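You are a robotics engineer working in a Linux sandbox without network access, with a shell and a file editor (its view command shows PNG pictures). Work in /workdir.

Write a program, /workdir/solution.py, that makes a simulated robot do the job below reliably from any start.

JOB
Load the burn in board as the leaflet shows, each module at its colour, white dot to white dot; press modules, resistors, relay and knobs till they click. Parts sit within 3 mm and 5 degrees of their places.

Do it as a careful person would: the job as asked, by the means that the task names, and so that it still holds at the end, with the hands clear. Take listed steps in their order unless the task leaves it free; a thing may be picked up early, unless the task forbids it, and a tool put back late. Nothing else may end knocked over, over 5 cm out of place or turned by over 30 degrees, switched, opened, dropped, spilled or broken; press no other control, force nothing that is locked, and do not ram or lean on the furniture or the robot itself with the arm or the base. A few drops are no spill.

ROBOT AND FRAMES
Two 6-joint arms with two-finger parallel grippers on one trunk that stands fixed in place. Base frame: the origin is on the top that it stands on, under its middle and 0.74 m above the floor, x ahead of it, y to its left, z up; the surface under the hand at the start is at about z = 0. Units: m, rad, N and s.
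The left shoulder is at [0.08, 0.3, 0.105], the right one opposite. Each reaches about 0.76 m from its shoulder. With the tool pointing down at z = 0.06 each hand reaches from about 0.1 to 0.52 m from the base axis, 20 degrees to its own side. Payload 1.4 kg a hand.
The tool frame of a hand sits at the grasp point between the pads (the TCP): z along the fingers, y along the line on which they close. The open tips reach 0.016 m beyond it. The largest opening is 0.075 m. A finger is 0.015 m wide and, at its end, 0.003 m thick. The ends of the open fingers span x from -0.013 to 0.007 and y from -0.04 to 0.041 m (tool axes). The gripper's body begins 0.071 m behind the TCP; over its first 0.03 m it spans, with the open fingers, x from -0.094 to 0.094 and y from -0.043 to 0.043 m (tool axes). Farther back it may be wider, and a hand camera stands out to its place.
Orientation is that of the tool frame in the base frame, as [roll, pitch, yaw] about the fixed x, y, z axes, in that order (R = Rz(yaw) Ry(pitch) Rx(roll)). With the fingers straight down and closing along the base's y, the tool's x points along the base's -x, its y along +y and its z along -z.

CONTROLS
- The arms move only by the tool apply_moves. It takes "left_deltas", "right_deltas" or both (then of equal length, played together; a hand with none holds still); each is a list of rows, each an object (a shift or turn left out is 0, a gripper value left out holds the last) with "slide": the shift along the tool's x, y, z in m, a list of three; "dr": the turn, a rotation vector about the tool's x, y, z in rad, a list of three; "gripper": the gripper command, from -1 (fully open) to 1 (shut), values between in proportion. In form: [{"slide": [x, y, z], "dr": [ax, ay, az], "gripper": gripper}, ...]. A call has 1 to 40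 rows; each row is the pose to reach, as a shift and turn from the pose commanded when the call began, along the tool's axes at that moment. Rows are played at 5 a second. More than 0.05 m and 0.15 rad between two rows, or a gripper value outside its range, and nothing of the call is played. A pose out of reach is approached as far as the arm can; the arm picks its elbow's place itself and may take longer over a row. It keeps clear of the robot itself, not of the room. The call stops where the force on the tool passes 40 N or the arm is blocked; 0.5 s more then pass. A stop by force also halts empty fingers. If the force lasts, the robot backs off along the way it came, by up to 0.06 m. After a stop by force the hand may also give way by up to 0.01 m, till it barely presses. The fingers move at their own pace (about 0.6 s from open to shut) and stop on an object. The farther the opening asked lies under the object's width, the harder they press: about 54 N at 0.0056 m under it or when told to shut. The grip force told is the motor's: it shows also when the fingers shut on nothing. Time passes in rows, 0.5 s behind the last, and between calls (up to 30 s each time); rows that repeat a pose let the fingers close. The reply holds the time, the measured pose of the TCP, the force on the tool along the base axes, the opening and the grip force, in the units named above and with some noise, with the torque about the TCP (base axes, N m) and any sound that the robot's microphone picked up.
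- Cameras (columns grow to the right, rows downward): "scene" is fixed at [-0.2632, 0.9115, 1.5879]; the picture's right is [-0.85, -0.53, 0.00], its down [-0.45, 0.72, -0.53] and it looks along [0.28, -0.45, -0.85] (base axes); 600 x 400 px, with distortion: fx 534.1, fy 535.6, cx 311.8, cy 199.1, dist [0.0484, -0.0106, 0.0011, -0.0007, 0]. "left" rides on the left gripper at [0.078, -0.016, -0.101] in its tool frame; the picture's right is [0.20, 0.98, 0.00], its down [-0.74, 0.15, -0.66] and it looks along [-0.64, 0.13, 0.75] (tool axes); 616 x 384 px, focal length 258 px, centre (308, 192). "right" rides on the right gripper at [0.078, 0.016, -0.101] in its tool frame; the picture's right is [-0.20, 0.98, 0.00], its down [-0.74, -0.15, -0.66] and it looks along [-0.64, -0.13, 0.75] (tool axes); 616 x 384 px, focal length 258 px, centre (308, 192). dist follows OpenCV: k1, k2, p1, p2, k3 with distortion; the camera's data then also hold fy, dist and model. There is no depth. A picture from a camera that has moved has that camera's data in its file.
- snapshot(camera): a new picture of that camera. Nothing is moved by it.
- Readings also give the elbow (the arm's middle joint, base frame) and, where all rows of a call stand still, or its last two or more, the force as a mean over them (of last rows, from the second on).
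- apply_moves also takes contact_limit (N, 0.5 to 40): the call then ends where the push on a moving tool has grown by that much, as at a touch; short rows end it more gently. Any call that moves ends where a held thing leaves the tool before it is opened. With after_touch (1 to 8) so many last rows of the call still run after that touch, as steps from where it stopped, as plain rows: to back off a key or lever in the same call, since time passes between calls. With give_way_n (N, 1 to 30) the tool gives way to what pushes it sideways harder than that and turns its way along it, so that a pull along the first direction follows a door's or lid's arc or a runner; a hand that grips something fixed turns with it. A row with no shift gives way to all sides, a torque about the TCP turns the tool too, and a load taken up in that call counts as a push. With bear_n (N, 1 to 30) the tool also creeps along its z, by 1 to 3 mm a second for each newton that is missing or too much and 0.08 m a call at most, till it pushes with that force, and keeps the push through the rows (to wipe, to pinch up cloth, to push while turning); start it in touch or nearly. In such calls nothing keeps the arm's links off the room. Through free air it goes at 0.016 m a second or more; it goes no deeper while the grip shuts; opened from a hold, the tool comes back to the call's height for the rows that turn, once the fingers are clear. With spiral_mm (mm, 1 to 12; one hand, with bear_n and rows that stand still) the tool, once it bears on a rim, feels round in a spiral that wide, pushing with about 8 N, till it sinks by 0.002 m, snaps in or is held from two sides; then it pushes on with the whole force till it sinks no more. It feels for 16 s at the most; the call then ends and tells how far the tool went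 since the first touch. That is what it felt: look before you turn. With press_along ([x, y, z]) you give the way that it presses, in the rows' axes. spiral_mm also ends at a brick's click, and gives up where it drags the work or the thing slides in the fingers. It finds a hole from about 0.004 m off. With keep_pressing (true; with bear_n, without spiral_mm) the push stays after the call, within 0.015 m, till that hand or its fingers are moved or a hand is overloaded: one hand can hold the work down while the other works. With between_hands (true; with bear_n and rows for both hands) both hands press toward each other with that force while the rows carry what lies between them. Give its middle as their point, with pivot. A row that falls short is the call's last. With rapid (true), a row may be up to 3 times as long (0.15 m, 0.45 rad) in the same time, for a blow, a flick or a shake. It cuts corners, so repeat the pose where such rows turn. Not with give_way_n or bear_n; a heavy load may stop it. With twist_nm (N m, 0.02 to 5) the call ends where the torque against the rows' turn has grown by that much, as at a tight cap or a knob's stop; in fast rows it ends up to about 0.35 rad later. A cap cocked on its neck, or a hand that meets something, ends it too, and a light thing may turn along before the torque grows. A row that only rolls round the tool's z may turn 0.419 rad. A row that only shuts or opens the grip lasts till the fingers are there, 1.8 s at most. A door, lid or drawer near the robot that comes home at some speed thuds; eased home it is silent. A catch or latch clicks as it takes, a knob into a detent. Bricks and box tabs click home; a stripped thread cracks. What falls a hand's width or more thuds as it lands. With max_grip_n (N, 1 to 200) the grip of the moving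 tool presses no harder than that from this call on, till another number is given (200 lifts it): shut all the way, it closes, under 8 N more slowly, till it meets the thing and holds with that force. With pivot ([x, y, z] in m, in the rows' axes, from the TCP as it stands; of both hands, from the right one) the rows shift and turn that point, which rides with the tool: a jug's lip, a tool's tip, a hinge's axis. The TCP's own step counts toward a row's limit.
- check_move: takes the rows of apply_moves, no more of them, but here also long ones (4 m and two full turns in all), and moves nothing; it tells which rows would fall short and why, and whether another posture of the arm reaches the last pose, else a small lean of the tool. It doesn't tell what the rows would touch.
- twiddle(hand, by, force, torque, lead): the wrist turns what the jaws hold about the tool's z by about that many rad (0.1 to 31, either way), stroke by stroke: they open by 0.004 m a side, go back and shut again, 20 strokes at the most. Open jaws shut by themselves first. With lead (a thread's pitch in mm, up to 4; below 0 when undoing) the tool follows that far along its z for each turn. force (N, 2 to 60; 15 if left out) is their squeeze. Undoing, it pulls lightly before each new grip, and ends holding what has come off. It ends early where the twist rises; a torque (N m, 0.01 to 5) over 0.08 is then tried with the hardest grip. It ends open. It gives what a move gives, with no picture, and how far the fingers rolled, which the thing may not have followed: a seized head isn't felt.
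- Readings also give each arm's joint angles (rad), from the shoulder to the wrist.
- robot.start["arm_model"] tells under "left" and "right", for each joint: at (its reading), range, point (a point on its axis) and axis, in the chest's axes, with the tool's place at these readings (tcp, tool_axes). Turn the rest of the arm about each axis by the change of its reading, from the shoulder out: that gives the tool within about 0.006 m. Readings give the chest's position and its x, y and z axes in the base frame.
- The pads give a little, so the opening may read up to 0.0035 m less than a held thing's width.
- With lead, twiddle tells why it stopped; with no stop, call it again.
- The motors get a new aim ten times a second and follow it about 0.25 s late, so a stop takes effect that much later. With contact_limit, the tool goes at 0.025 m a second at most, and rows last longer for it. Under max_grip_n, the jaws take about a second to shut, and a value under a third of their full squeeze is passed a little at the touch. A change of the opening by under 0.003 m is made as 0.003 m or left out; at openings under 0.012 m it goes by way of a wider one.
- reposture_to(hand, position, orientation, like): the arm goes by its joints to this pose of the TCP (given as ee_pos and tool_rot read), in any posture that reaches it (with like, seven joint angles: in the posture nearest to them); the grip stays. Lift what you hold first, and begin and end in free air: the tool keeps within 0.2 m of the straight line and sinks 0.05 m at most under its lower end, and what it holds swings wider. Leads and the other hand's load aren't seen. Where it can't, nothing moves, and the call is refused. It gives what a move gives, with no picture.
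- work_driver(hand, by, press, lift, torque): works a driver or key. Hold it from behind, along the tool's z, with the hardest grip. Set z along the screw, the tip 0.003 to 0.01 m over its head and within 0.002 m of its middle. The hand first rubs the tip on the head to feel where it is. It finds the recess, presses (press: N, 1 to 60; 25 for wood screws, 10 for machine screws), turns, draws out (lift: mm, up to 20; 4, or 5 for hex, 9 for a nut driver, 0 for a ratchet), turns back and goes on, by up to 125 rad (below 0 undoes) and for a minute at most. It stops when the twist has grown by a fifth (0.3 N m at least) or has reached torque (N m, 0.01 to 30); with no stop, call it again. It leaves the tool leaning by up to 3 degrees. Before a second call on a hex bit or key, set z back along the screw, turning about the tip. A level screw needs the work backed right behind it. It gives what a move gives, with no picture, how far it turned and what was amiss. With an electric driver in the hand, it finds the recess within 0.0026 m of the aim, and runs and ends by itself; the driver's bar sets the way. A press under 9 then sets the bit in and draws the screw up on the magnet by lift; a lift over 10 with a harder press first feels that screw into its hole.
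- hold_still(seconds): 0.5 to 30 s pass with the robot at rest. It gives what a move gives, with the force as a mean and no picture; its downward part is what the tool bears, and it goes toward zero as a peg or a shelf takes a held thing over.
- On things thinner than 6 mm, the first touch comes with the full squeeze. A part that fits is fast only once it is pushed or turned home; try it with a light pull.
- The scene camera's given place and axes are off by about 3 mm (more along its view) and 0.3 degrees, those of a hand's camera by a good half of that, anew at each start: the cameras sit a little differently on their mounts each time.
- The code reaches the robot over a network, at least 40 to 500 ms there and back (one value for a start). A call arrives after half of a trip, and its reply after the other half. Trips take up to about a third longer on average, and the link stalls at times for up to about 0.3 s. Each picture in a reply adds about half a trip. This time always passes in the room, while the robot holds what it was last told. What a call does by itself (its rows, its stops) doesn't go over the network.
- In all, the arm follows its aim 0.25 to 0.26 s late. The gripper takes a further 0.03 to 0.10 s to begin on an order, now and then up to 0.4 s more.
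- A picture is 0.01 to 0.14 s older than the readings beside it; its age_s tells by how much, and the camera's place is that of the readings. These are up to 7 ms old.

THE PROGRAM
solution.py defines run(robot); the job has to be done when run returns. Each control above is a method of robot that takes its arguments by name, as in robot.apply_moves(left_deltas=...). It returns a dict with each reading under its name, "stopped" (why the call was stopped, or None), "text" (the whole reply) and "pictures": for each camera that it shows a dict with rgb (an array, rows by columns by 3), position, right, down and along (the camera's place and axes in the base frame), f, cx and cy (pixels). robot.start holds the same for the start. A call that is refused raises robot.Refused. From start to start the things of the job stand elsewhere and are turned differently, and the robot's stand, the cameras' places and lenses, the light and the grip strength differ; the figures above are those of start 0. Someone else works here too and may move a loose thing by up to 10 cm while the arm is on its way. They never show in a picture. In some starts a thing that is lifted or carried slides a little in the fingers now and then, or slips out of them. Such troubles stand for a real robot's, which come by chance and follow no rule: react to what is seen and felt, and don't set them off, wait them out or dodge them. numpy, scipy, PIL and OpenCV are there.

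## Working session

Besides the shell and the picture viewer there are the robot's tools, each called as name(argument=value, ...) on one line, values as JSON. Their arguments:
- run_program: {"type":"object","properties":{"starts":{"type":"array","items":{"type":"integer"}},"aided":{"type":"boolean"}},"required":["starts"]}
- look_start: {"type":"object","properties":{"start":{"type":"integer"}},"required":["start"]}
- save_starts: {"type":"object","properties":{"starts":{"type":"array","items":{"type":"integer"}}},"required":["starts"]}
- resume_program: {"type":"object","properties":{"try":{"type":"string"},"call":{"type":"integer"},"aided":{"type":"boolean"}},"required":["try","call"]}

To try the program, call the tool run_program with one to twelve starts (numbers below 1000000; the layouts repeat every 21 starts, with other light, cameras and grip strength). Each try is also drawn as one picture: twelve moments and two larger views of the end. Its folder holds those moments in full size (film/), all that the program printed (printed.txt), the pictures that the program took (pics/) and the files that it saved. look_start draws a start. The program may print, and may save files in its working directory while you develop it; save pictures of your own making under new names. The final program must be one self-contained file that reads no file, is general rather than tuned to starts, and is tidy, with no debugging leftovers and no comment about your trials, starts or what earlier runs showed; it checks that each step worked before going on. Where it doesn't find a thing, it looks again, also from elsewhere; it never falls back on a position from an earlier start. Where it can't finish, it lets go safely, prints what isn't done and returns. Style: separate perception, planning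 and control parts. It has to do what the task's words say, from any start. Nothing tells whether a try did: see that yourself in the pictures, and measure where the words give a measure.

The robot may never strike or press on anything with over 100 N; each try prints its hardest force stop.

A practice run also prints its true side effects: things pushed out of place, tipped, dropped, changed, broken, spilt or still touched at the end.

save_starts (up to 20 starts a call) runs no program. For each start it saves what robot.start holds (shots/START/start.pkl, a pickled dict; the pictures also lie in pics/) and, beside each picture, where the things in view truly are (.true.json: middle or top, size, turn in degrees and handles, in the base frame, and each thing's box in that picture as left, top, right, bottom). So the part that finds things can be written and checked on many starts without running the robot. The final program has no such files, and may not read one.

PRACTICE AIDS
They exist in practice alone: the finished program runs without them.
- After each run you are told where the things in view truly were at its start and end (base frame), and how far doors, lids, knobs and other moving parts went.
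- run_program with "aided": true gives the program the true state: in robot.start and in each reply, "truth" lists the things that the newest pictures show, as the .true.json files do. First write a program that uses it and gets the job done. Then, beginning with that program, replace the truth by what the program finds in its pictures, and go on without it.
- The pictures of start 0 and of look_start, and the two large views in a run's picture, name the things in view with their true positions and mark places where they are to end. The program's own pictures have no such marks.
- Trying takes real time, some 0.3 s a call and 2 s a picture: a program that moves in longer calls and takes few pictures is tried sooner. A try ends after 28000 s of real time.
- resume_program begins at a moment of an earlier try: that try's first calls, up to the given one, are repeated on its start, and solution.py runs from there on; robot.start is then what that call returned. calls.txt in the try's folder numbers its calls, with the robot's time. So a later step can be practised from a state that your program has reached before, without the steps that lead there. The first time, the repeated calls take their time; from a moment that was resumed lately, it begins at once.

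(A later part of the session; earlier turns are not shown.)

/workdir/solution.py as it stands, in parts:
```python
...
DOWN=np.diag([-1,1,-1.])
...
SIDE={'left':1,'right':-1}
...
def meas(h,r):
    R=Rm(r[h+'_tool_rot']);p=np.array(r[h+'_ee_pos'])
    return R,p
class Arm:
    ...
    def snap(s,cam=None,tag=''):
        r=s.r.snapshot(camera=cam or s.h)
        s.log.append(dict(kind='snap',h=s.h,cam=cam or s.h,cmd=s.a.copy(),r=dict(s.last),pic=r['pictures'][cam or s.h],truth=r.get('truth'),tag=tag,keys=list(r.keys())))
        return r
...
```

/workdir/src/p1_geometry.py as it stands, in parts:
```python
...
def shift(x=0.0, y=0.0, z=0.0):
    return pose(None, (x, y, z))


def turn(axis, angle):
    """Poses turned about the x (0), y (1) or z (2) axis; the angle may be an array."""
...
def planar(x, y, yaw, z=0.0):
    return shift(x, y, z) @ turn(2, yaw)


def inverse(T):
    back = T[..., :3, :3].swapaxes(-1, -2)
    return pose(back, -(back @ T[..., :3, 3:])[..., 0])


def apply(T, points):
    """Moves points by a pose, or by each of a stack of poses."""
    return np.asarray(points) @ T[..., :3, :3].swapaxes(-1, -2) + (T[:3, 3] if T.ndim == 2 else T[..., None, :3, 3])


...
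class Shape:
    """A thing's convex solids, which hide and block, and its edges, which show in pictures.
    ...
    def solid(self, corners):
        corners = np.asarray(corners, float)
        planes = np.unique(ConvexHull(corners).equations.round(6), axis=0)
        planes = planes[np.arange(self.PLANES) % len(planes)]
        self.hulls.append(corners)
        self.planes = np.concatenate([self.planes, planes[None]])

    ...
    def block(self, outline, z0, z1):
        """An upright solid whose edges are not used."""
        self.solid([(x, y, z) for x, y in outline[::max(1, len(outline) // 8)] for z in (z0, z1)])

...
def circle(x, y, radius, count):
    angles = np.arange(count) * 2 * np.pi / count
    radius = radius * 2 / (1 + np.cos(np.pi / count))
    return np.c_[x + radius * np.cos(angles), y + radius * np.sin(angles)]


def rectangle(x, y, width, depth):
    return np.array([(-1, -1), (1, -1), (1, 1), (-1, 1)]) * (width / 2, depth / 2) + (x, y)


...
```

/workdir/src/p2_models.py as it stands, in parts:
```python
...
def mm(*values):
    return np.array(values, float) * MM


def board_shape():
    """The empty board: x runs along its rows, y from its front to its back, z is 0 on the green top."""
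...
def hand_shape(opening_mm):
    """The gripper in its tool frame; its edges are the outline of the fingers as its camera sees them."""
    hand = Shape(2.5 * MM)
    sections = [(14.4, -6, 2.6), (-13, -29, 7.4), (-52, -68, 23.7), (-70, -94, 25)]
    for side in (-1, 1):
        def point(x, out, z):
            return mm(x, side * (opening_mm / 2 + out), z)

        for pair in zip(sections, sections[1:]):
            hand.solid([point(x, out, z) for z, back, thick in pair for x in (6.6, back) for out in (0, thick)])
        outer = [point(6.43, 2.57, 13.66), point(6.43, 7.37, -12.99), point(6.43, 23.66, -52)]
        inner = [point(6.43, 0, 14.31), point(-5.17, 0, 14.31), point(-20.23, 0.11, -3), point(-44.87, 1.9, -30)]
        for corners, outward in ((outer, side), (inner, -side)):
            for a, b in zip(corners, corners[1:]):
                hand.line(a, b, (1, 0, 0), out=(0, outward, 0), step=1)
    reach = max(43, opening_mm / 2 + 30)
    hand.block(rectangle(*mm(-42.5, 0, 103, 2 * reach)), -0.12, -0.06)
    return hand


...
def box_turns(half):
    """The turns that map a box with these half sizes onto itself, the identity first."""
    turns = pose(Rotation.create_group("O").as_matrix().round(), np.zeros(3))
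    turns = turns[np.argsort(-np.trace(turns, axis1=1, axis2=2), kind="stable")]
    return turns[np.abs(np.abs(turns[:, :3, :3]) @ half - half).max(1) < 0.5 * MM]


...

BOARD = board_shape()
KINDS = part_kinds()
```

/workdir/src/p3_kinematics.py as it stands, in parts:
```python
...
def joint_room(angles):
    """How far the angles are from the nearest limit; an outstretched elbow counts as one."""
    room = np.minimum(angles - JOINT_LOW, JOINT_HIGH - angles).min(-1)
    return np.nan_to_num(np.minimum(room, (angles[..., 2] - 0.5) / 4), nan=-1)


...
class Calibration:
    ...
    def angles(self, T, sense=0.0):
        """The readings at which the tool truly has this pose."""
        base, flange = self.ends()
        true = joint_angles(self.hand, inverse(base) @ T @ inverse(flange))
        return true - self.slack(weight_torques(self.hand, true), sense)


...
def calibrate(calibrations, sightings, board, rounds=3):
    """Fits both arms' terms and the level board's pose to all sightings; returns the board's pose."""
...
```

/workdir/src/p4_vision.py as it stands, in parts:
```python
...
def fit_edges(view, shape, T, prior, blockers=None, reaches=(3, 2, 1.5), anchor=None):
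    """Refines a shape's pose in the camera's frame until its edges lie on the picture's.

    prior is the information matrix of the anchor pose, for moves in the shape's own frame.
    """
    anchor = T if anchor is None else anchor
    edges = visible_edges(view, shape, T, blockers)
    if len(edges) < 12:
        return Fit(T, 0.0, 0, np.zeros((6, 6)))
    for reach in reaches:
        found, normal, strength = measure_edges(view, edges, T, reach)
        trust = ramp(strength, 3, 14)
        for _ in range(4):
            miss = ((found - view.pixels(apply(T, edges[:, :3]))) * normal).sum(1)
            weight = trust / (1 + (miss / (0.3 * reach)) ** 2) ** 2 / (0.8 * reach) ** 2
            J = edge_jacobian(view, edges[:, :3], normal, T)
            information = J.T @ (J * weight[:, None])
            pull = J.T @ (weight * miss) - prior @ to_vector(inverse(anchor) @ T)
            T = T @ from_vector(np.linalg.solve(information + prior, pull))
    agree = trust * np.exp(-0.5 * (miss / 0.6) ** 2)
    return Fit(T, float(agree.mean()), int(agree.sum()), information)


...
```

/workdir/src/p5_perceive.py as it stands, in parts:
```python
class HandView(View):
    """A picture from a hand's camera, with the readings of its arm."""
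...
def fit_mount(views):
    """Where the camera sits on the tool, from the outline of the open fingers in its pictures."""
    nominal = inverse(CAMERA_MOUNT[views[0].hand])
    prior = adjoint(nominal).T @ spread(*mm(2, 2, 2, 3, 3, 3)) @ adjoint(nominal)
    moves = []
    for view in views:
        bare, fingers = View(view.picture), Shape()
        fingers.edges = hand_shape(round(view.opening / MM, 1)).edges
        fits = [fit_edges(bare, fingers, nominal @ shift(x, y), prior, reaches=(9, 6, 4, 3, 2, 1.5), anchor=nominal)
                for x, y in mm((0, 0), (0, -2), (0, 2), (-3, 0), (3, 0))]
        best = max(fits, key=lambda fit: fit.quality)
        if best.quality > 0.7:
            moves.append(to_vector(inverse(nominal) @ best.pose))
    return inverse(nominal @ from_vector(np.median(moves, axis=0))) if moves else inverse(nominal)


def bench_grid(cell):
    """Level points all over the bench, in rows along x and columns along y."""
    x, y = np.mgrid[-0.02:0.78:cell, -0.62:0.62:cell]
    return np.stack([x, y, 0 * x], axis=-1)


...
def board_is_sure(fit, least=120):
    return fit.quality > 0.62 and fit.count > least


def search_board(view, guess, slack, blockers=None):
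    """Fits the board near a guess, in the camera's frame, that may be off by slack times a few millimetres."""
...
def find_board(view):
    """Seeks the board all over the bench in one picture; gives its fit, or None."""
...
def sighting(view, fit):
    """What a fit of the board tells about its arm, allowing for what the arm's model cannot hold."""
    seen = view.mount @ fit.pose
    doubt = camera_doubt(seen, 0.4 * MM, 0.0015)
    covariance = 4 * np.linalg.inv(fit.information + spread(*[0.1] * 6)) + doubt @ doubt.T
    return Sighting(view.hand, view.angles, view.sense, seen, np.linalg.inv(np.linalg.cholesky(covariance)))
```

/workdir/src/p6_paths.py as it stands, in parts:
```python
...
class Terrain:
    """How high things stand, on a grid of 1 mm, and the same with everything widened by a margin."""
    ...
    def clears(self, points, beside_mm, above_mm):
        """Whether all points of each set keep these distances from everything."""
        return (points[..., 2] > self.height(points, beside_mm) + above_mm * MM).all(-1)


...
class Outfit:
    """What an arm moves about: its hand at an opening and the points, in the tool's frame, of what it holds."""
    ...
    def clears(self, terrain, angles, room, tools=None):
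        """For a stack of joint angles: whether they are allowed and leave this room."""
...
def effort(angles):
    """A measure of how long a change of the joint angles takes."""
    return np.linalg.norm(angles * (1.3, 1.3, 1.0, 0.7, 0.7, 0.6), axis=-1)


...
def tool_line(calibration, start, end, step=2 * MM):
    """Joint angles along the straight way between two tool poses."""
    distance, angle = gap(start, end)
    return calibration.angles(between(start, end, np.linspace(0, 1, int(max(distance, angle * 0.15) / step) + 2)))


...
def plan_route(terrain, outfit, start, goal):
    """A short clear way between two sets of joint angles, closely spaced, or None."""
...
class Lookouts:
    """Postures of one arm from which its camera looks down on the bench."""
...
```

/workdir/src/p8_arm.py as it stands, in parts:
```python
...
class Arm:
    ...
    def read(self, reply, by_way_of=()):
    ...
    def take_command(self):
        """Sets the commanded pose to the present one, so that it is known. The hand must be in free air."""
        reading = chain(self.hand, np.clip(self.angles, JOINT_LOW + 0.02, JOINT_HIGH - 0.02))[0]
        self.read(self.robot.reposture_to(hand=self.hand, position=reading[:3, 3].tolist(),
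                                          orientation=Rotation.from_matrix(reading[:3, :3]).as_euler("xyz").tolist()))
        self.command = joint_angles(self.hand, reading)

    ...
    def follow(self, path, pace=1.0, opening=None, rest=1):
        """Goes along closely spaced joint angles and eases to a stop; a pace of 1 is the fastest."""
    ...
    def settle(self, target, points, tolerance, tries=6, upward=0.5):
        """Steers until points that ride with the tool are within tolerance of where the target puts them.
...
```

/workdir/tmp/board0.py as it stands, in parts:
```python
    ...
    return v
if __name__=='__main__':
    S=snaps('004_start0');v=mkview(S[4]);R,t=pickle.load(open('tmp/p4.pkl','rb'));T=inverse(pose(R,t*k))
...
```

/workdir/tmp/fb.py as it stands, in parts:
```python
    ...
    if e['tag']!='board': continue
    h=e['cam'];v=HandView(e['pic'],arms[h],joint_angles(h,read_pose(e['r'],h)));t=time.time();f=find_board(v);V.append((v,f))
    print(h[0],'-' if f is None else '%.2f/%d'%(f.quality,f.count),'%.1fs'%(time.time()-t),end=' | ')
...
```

View /workdir/tmp/a.png

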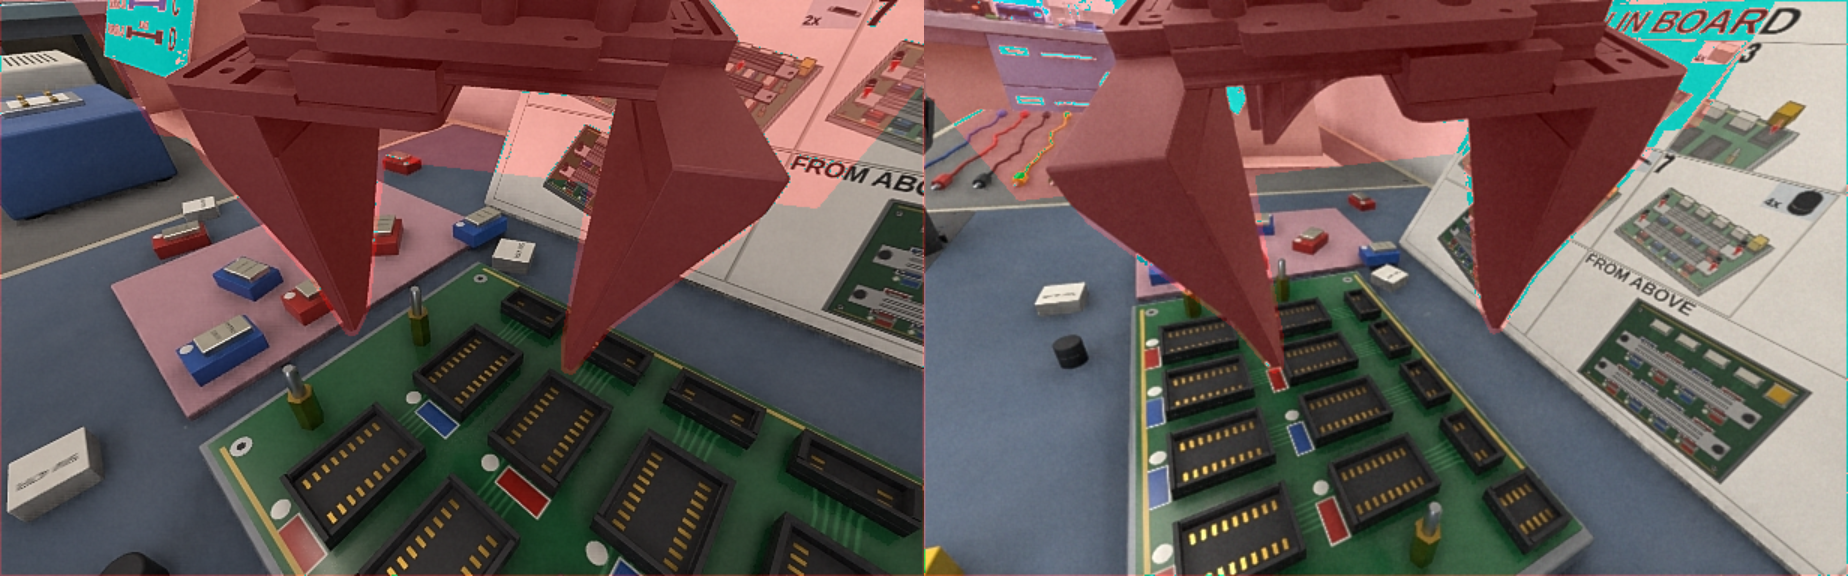

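```bash
cd /workdir; python - <<'E'
s=open('/workdir/src/p2_models.py').read()
s=s.replace("(-70, -94, 25)]","(-72, -94, 28)]").replace('''    reach = max(43, opening_mm / 2 + 30)
    hand.block(rectangle(*mm(-42.5, 0, 103, 2 * reach)), -0.12, -0.06)''','''    hand.block(rectangle(*mm(-42.5, 0, 103, 86)), -0.12, -0.06)''')
s=s.replace('''BOARD = board_shape()''','''def fixtures_shape():
    """What always stands about: the robot's mast and bases, the wall, and the neighbours' gear."""
    shape = Shape()
    shape.block(circle(0.025, 0, 0.055, 8), 0, 0.09)
    shape.block(circle(0.015, 0, 0.035, 8), 0, 0.6)
    shape.block(rectangle(0.83, 0, 0.1, 1.6), 0, 1.0)
    for side in (-1, 1):
        shape.block(circle(0.06, 0.3 * side, 0.05, 8), 0, 0.15)
        shape.block(rectangle(0.35, 0.69 * side, 1.0, 0.22), 0, 0.07)
        shape.block(rectangle(0.68, 0.69 * side, 0.3, 0.22), 0, 0.35)
    return shape


def unknown_shape():
    """Where things may stand as long as the bench has not been seen."""
    shape = Shape()
    shape.block(rectangle(0.4, 0, 0.8, 1.6), 0, 0.06)
    shape.solid([(x, y, z) for y in (-0.36, 0.36) for x, z in ((0.48, 0), (0.56, 0.32), (0.8, 0.32), (0.8, 0))])
    return shape


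BOARD = board_shape()''')
open('/workdir/src/p2_models.py','w').write(s)
E
cat > src/devwrap.py <<'E'


# ---- development logging (not part of the final program) ----
import pickle as _pickle, time as _time, traceback as _tb
_LOG = []
def _note(kind, **k): _LOG.append(dict(kind=kind, **k))
class _Robot:
    def __init__(s, r): s._r = r; s.start = r.start; s.Refused = r.Refused; s.n = 0; s.t = 0; s.pics = 0
    def __getattr__(s, name):
        f = getattr(s._r, name)
        def call(**k):
            s.n += 1
            try: r = f(**k)
            except s.Refused as e:
                print('   REFUSED', name, e); _note('refused', name=name, args=k, text=str(e)); raise
            c = {a: b for a, b in r.items() if a not in ('pictures',)}
            c['pictures'] = {a: dict(p, rgb=cv2.imencode('.png', p['rgb'])[1]) for a, p in (r.get('pictures') or {}).items()}
            s.pics += len(c['pictures']); s.t = r.get('time_s', s.t)
            odd = {a: b for a, b in r.items() if not a.startswith(('left_', 'right_', 'chest', 'time', 'text', 'truth', 'pictures', 'taken', 'left joints allow', 'right joints allow')) and b}
            if odd: print('   call', s.n, name, odd)
            _note('call', name=name, args=k, reply=c, n=s.n)
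            return r
        return call
_run = run
_snapshot = Arm.snapshot
def _snap(arm):
    v = _snapshot(arm); v.n = arm.robot.n
    _note('view', n=v.n, hand=v.hand, angles=v.angles, sense=v.sense, opening=v.opening, mount=v.mount, terms=arm.calibration.terms.copy())
    return v
Arm.snapshot = _snap
_send = Arm.send
def _sendlog(arm, commands, *a, **k):
    before = dict(angles=arm.angles.copy(), command=arm.command.copy(), sense=arm.sense.copy())
    try: _send(arm, commands, *a, **k)
    finally: _note('send', n=arm.robot.n, hand=arm.hand, before=before, commands=np.array(commands), angles=arm.angles.copy(), force=arm.force, by=_tb.extract_stack()[-2].name)
Arm.send = _sendlog
def run(robot):
    global _R
    np.set_printoptions(precision=2, suppress=True, linewidth=200)
    _R = _Robot(robot); t = _time.process_time()
    try: _run(_R)
    except Exception: print(_tb.format_exc()); raise
    finally:
        print('calls', _R.n, 'pictures', _R.pics, 'sim', _R.t, 'cpu %.0f' % (_time.process_time() - t))
        _pickle.dump(dict(start=robot.start, log=_LOG), open('log.pkl', 'wb'))
E
cat > src/exp5.py <<'E'


def run(robot):
    arms = {hand: Arm(robot, hand) for hand in HANDS}
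    terrain = Terrain().add(fixtures_shape(), np.eye(4)).add(unknown_shape(), np.eye(4))
    views, sightings, board = [], [], None
    cells = bench_grid(0.025).reshape(-1, 3)
    cells = cells[(np.abs(cells[:, 1]) < 0.55) & (cells[:, 0] > 0.04) & (cells[:, 0] < 0.72) & ((cells[:, 0] < 0.56) | (np.abs(cells[:, 1]) > 0.22))]
    seen = np.zeros(len(cells))
    def go(arm, goal):
        path = plan_route(terrain, Outfit(arm.calibration), arm.angles, goal)
        if path is None: print('no route'); return False
        arm.follow(path, rest=2); return True
    for hand in HANDS: arms[hand].take_command()
    park = {h: np.array([0.9 * SIDE[h], -0.25, 1.45, 1.3, 0, 0]) for h in HANDS}
    go(arms['right'], park['right'])
    for hand in HANDS:
        arm = arms[hand]
        look = Lookouts(hand, HandView(robot.start['pictures'][hand], arm, arm.angles))
        ok = Outfit(arm.calibration).clears(terrain, look.angles, FREE)
        used = []
        def shoot(merit):
            for k in np.argsort(-np.where(ok, merit, -1e9))[:10]:
                if go(arm, look.angles[k]): break
            used.append(look.angles[k]); views.append(arm.snapshot()); return k
        centre = np.exp(-np.square((cells[:, :2] - (0.34, 0)) / (0.12, 0.16)).sum(1))
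        detail = np.minimum(look.detail(arm.calibration, cells), 0.8)
        count = 0
        for attempt in range(9):
            points = cells if board is None else apply(board, BOARD.patches['green'][::12, :3])
            merit = detail @ centre if board is None else np.minimum(look.detail(arm.calibration, points), 1.0).sum(1)
            merit = merit / merit[ok].max()
            for a in used: merit = merit * (1 - np.exp(-np.square((look.angles - a) * (1, 1, 1, 1, 1.5, 0.7)).sum(1) / 1.0))
            k = shoot(merit - 0.04 * effort(look.angles - arm.angles)); v = views[-1]
            seen = np.maximum(seen, detail[k])
            fit = None if board is None else search_board(v, inverse(v.camera) @ board, 4 if count < 2 else 2)
            if fit is None or not board_is_sure(fit, 300): fit = find_board(v)
            print(hand, 'board', fit and (round(fit.quality, 2), fit.count), arm.angles)
            if fit:
                sightings.append(sighting(v, fit)); count += 1
                board = calibrate({h: arms[h].calibration for h in HANDS}, sightings, v.camera @ fit.pose if board is None else board)
            if count == 4: break
        mine = np.where(cells[:, 1] * SIDE[hand] > -0.05, 1, 0.2)
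        for attempt in range(7):
            gain = np.maximum(detail - seen, 0) ** 2 @ mine
            if gain[ok].max() < 1.5: break
            k = shoot(gain / gain[ok].max() - 0.04 * effort(look.angles - arm.angles))
            seen = np.maximum(seen, detail[k]); print('cover', gain[k], (seen[mine == 1] > 0.5).mean(), arm.angles)
        rng = np.random.default_rng(int(abs(robot.start['left_ee_pos'][2]) * 1e5))
        for spot in range(2):
            while True:
                T = planar(rng.uniform(.25, .4), rng.uniform(-.02, .2) * SIDE[hand], rng.uniform(-2.5, 2.5), .1) @ DOWN @ turn(1, rng.uniform(-.3, .3))
                a = arm.calibration.angles(T)
                if joint_room(a) > .1 and Outfit(arm.calibration).clears(terrain, a[None], FREE)[0] and go(arm, a): break
            pts = mm((13, 20, 22), (-13, -20, 22), (13, -20, 22), (-13, 20, 22))
            for rep in range(2):
                n = robot.n; e0 = np.abs(apply(T, pts) - apply(arm.tool, pts)).max(0) * 1e3
                r = arm.settle(T, pts, 0.6 * MM); print('settle', e0, r, robot.n - n, np.abs(apply(T, pts) - apply(arm.tool, pts)).max(0) * 1e3)
                T2 = shift(0, 0, -0.008) @ T
                arm.follow(tool_line(arm.calibration, arm.tool, T2) - arm.calibration.angles(arm.tool) + arm.angles, pace=0.15); T = T2
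        go(arm, park[hand])
    print(board)
E
cat > mk.sh <<'E'
#!/bin/bash
# mk.sh [extra main]  -> solution.py with development logging
cd /workdir; cat src/p[0-9]*.py $@ src/devwrap.py > solution.py; python -c "import ast;ast.parse(open('solution.py').read())"
E
chmod +x mk.sh; ./mk.sh src/exp5.py
cat > src/fake.py <<'E'
"""offline stand-in: ideal arm, blank pictures; checks row limits"""
import numpy as np,pickle
class Fake:
    class Refused(Exception): pass
    def __init__(s,G,start=0):
        s.G=G;s.start=pickle.load(open(f'/workdir/shots/{start}/start.pkl','rb'));s.T={h:G['read_pose'](s.start,h) for h in('left','right')};s.r=dict(s.start);s.rows=0
    def reply(s):
        for h,T in s.T.items(): s.r[h+'_ee_pos']=T[:3,3];s.r[h+'_tool_rot']=s.G['Rotation'].from_matrix(T[:3,:3]).as_euler('xyz')
        s.r['time_s']=s.rows*.2;return dict(s.r,pictures={},arm_model=None)
    def reposture_to(s,hand,position,orientation):
        s.T[hand]=s.G['pose'](s.G['Rotation'].from_euler('xyz',orientation).as_matrix(),position);return s.reply()
    def apply_moves(s,**k):
        for key,rows in k.items():
            h=key.split('_')[0];P=s.G['from_vector']([[0]*6]+[r['slide']+r['dr'] for r in rows]);d,a=s.G['gap'](P[:-1],P[1:])
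            assert d.max()<.05 and a.max()<.15 and len(rows)<=40,(d,a)
            s.T[h]=s.T[h]@P[-1];s.rows+=len(rows)+2.5
        return s.reply()
    def snapshot(s,camera):
        C=s.T[camera]@s.G['CAMERA_MOUNT'][camera]
        return dict(pictures={camera:dict(s.start['pictures'][camera],position=C[:3,3],right=C[:3,0],down=C[:3,1],along=C[:3,2])})
if __name__=='__main__':
    import os;os.chdir('/workdir/tmp');G={'__name__':'__main__'};exec(compile(open('/workdir/solution.py').read(),'solution.py','exec'),G);G['run'](Fake(G))
E
time python src/fake.py
```

```text
left board None [-0.61  0.17  1.49  1.14 -0.45  0.64]
left board None [-1.31 -0.15  1.94  1.36  0.63 -1.78]
left board None [-0.36 -0.08  2.27  0.31 -0.57  1.86]
left board None [-1.16  0.09  1.7   0.9   0.42  1.74]
left board None [-0.69  0.29  1.54  1.41 -0.28 -1.94]
left board None [-1.   -0.28  2.31  0.37  0.19 -1.7 ]
left board None [ 0.16 -0.67  2.11  1.4  -0.81  0.59]
left board None [-0.67  0.44  0.79  1.46 -0.08  1.88]
left board None [-1.14  0.37  1.35  1.4   0.59 -0.16]
cover 74.0408852124632 0.7457044673539519 [ 0.02  0.38  1.52  1.22  0.46 -1.72]
cover 22.9264186667103 0.8762886597938144 [-0.35 -0.01  2.08  1.11  0.67 -1.83]
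cover 16.22195092647262 0.9123711340206185 [-0.81  0.35  1.55  1.25 -0.71  0.74]
cover 6.795014300009481 0.9450171821305842 [ 0.49 -0.42  2.27  1.42  0.6  -0.92]
cover 4.84817780361018 0.9828178694158075 [ 0.38  0.34  1.76  0.96 -0.69  1.19]
cover 3.7749092623370846 0.9845360824742269 [-0.94  0.63  1.09  1.25  0.58 -1.82]
cover 1.6550380099263104 0.9965635738831615 [ 0.33 -0.58  2.3   1.3   0.21 -1.36]
settle [3.27 7.65 0.7 ] False 6 [1.15 4.41 4.21]
settle [1.42 0.61 2.11] False 6 [3.31 3.04 5.81]
settle [7.28 1.23 0.18] False 6 [4.76 0.61 4.67]
settle [1.1  1.87 2.57] False 6 [2.46 4.18 6.93]
right board None [ 1.26  0.18  1.58  1.44 -0.51  1.65]
right board None [ 0.53  0.22  1.44  1.25  0.54 -0.68]
right board None [ 1.   -0.45  2.29  0.47 -0.17 -1.94]
right board None [ 0.78  0.67  0.79  1.42 -0.05 -1.41]
right board None [ 0.47 -0.03  1.42  1.37  0.24  1.84]
right board None [ 1.21 -0.32  2.22  0.39 -0.44  1.92]
right board None [-0.08 -0.28  2.12  0.93  0.66 -1.92]
right board None [ 1.28  0.39  1.39  1.41 -0.44 -0.31]
right board None [ 0.03 -0.2   2.16  0.98  0.74 -0.22]
cover 44.84813672774343 0.761168384879725 [-0.12  0.16  1.77  1.08 -0.56  1.69]
cover 13.88330353662316 0.8230240549828178 [-0.12 -0.54  2.29  1.3  -0.61  1.52]
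cover 7.469008582582099 0.9329896907216495 [-0.56  0.24  1.57  0.91  0.61 -1.31]
cover 3.6333135496839484 0.9656357388316151 [-0.95 -0.2   2.05  1.4   0.43 -0.31]
settle [6.64 4.18 0.52] False 6 [1.92 3.91 4.13]
settle [1.85 1.21 2.13] False 6 [0.38 2.76 6.39]
settle [1.26 2.38 2.89] False 6 [0.69 2.73 7.19]
settle [2.16 0.47 7.17] False 6 [3.3  0.41 4.69]
None
calls 126 pictures 29 sim 231.3 cpu 23
real	0m21.823s
user	0m22.738s
sys	0m1.085s
```

```bash
cd /workdir; ls -la; ls src tmp runs; wc -l src/*.py
```

```text
total 104
drwxr-xr-x  8 agent agent  4096 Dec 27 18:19 .
drwxr-xr-x 22 root  root   4096 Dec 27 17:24 ..
-rwxr-xr-x  1 agent agent   200 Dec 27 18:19 mk.sh
drwxr-xr-x  2 agent agent  4096 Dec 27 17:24 pics
drwxr-xr-x 11 agent agent  4096 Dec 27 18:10 runs
drwxr-xr-x 22 agent agent  4096 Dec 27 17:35 shots
-rw-r--r--  1 agent agent 61727 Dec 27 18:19 solution.py
drwxr-xr-x  2 agent agent  4096 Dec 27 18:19 src
drwxr-xr-x  3 agent agent  4096 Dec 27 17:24 start0
drwxr-xr-x  2 agent agent  4096 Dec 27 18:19 tmp
runs:
002_start1
003_start0
004_start0
004_start9
005_start9
006_start0
007_start0
007_start3
007_start9

src:
dev.py
devwrap.py
exp1.py
exp2.py
exp3.py
exp4.py
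exp5.py
explib.py
fake.py
p1_geometry.py
p2_models.py
p3_kinematics.py
p4_vision.py
p5_perceive.py
p6_paths.py
p8_arm.py

tmp:
a.png
a.py
b.png
b0.pkl
b1.pkl
b2.pkl
b2a.pkl
b3.pkl
board0.py
board1.py
board2.py
board3.py
e3.py
ex.py
fb.py
fing.py
fr.py
kcal.py
kin0.py
kp.py
log.pkl
m.py
mont.py
mt.py
p4.pkl
reach.py
s0.png
scenes0.png
scenes18.png
scenes9.png
st.py
z.py
   55 src/dev.py
   45 src/devwrap.py
   35 src/exp1.py
   34 src/exp2.py
   27 src/exp3.py
   16 src/exp4.py
   62 src/exp5.py
   80 src/explib.py
   22 src/fake.py
  212 src/p1_geometry.py
  189 src/p2_models.py
  140 src/p3_kinematics.py
  211 src/p4_vision.py
  103 src/p5_perceive.py
  172 src/p6_paths.py
  139 src/p8_arm.py
 1542 total
```

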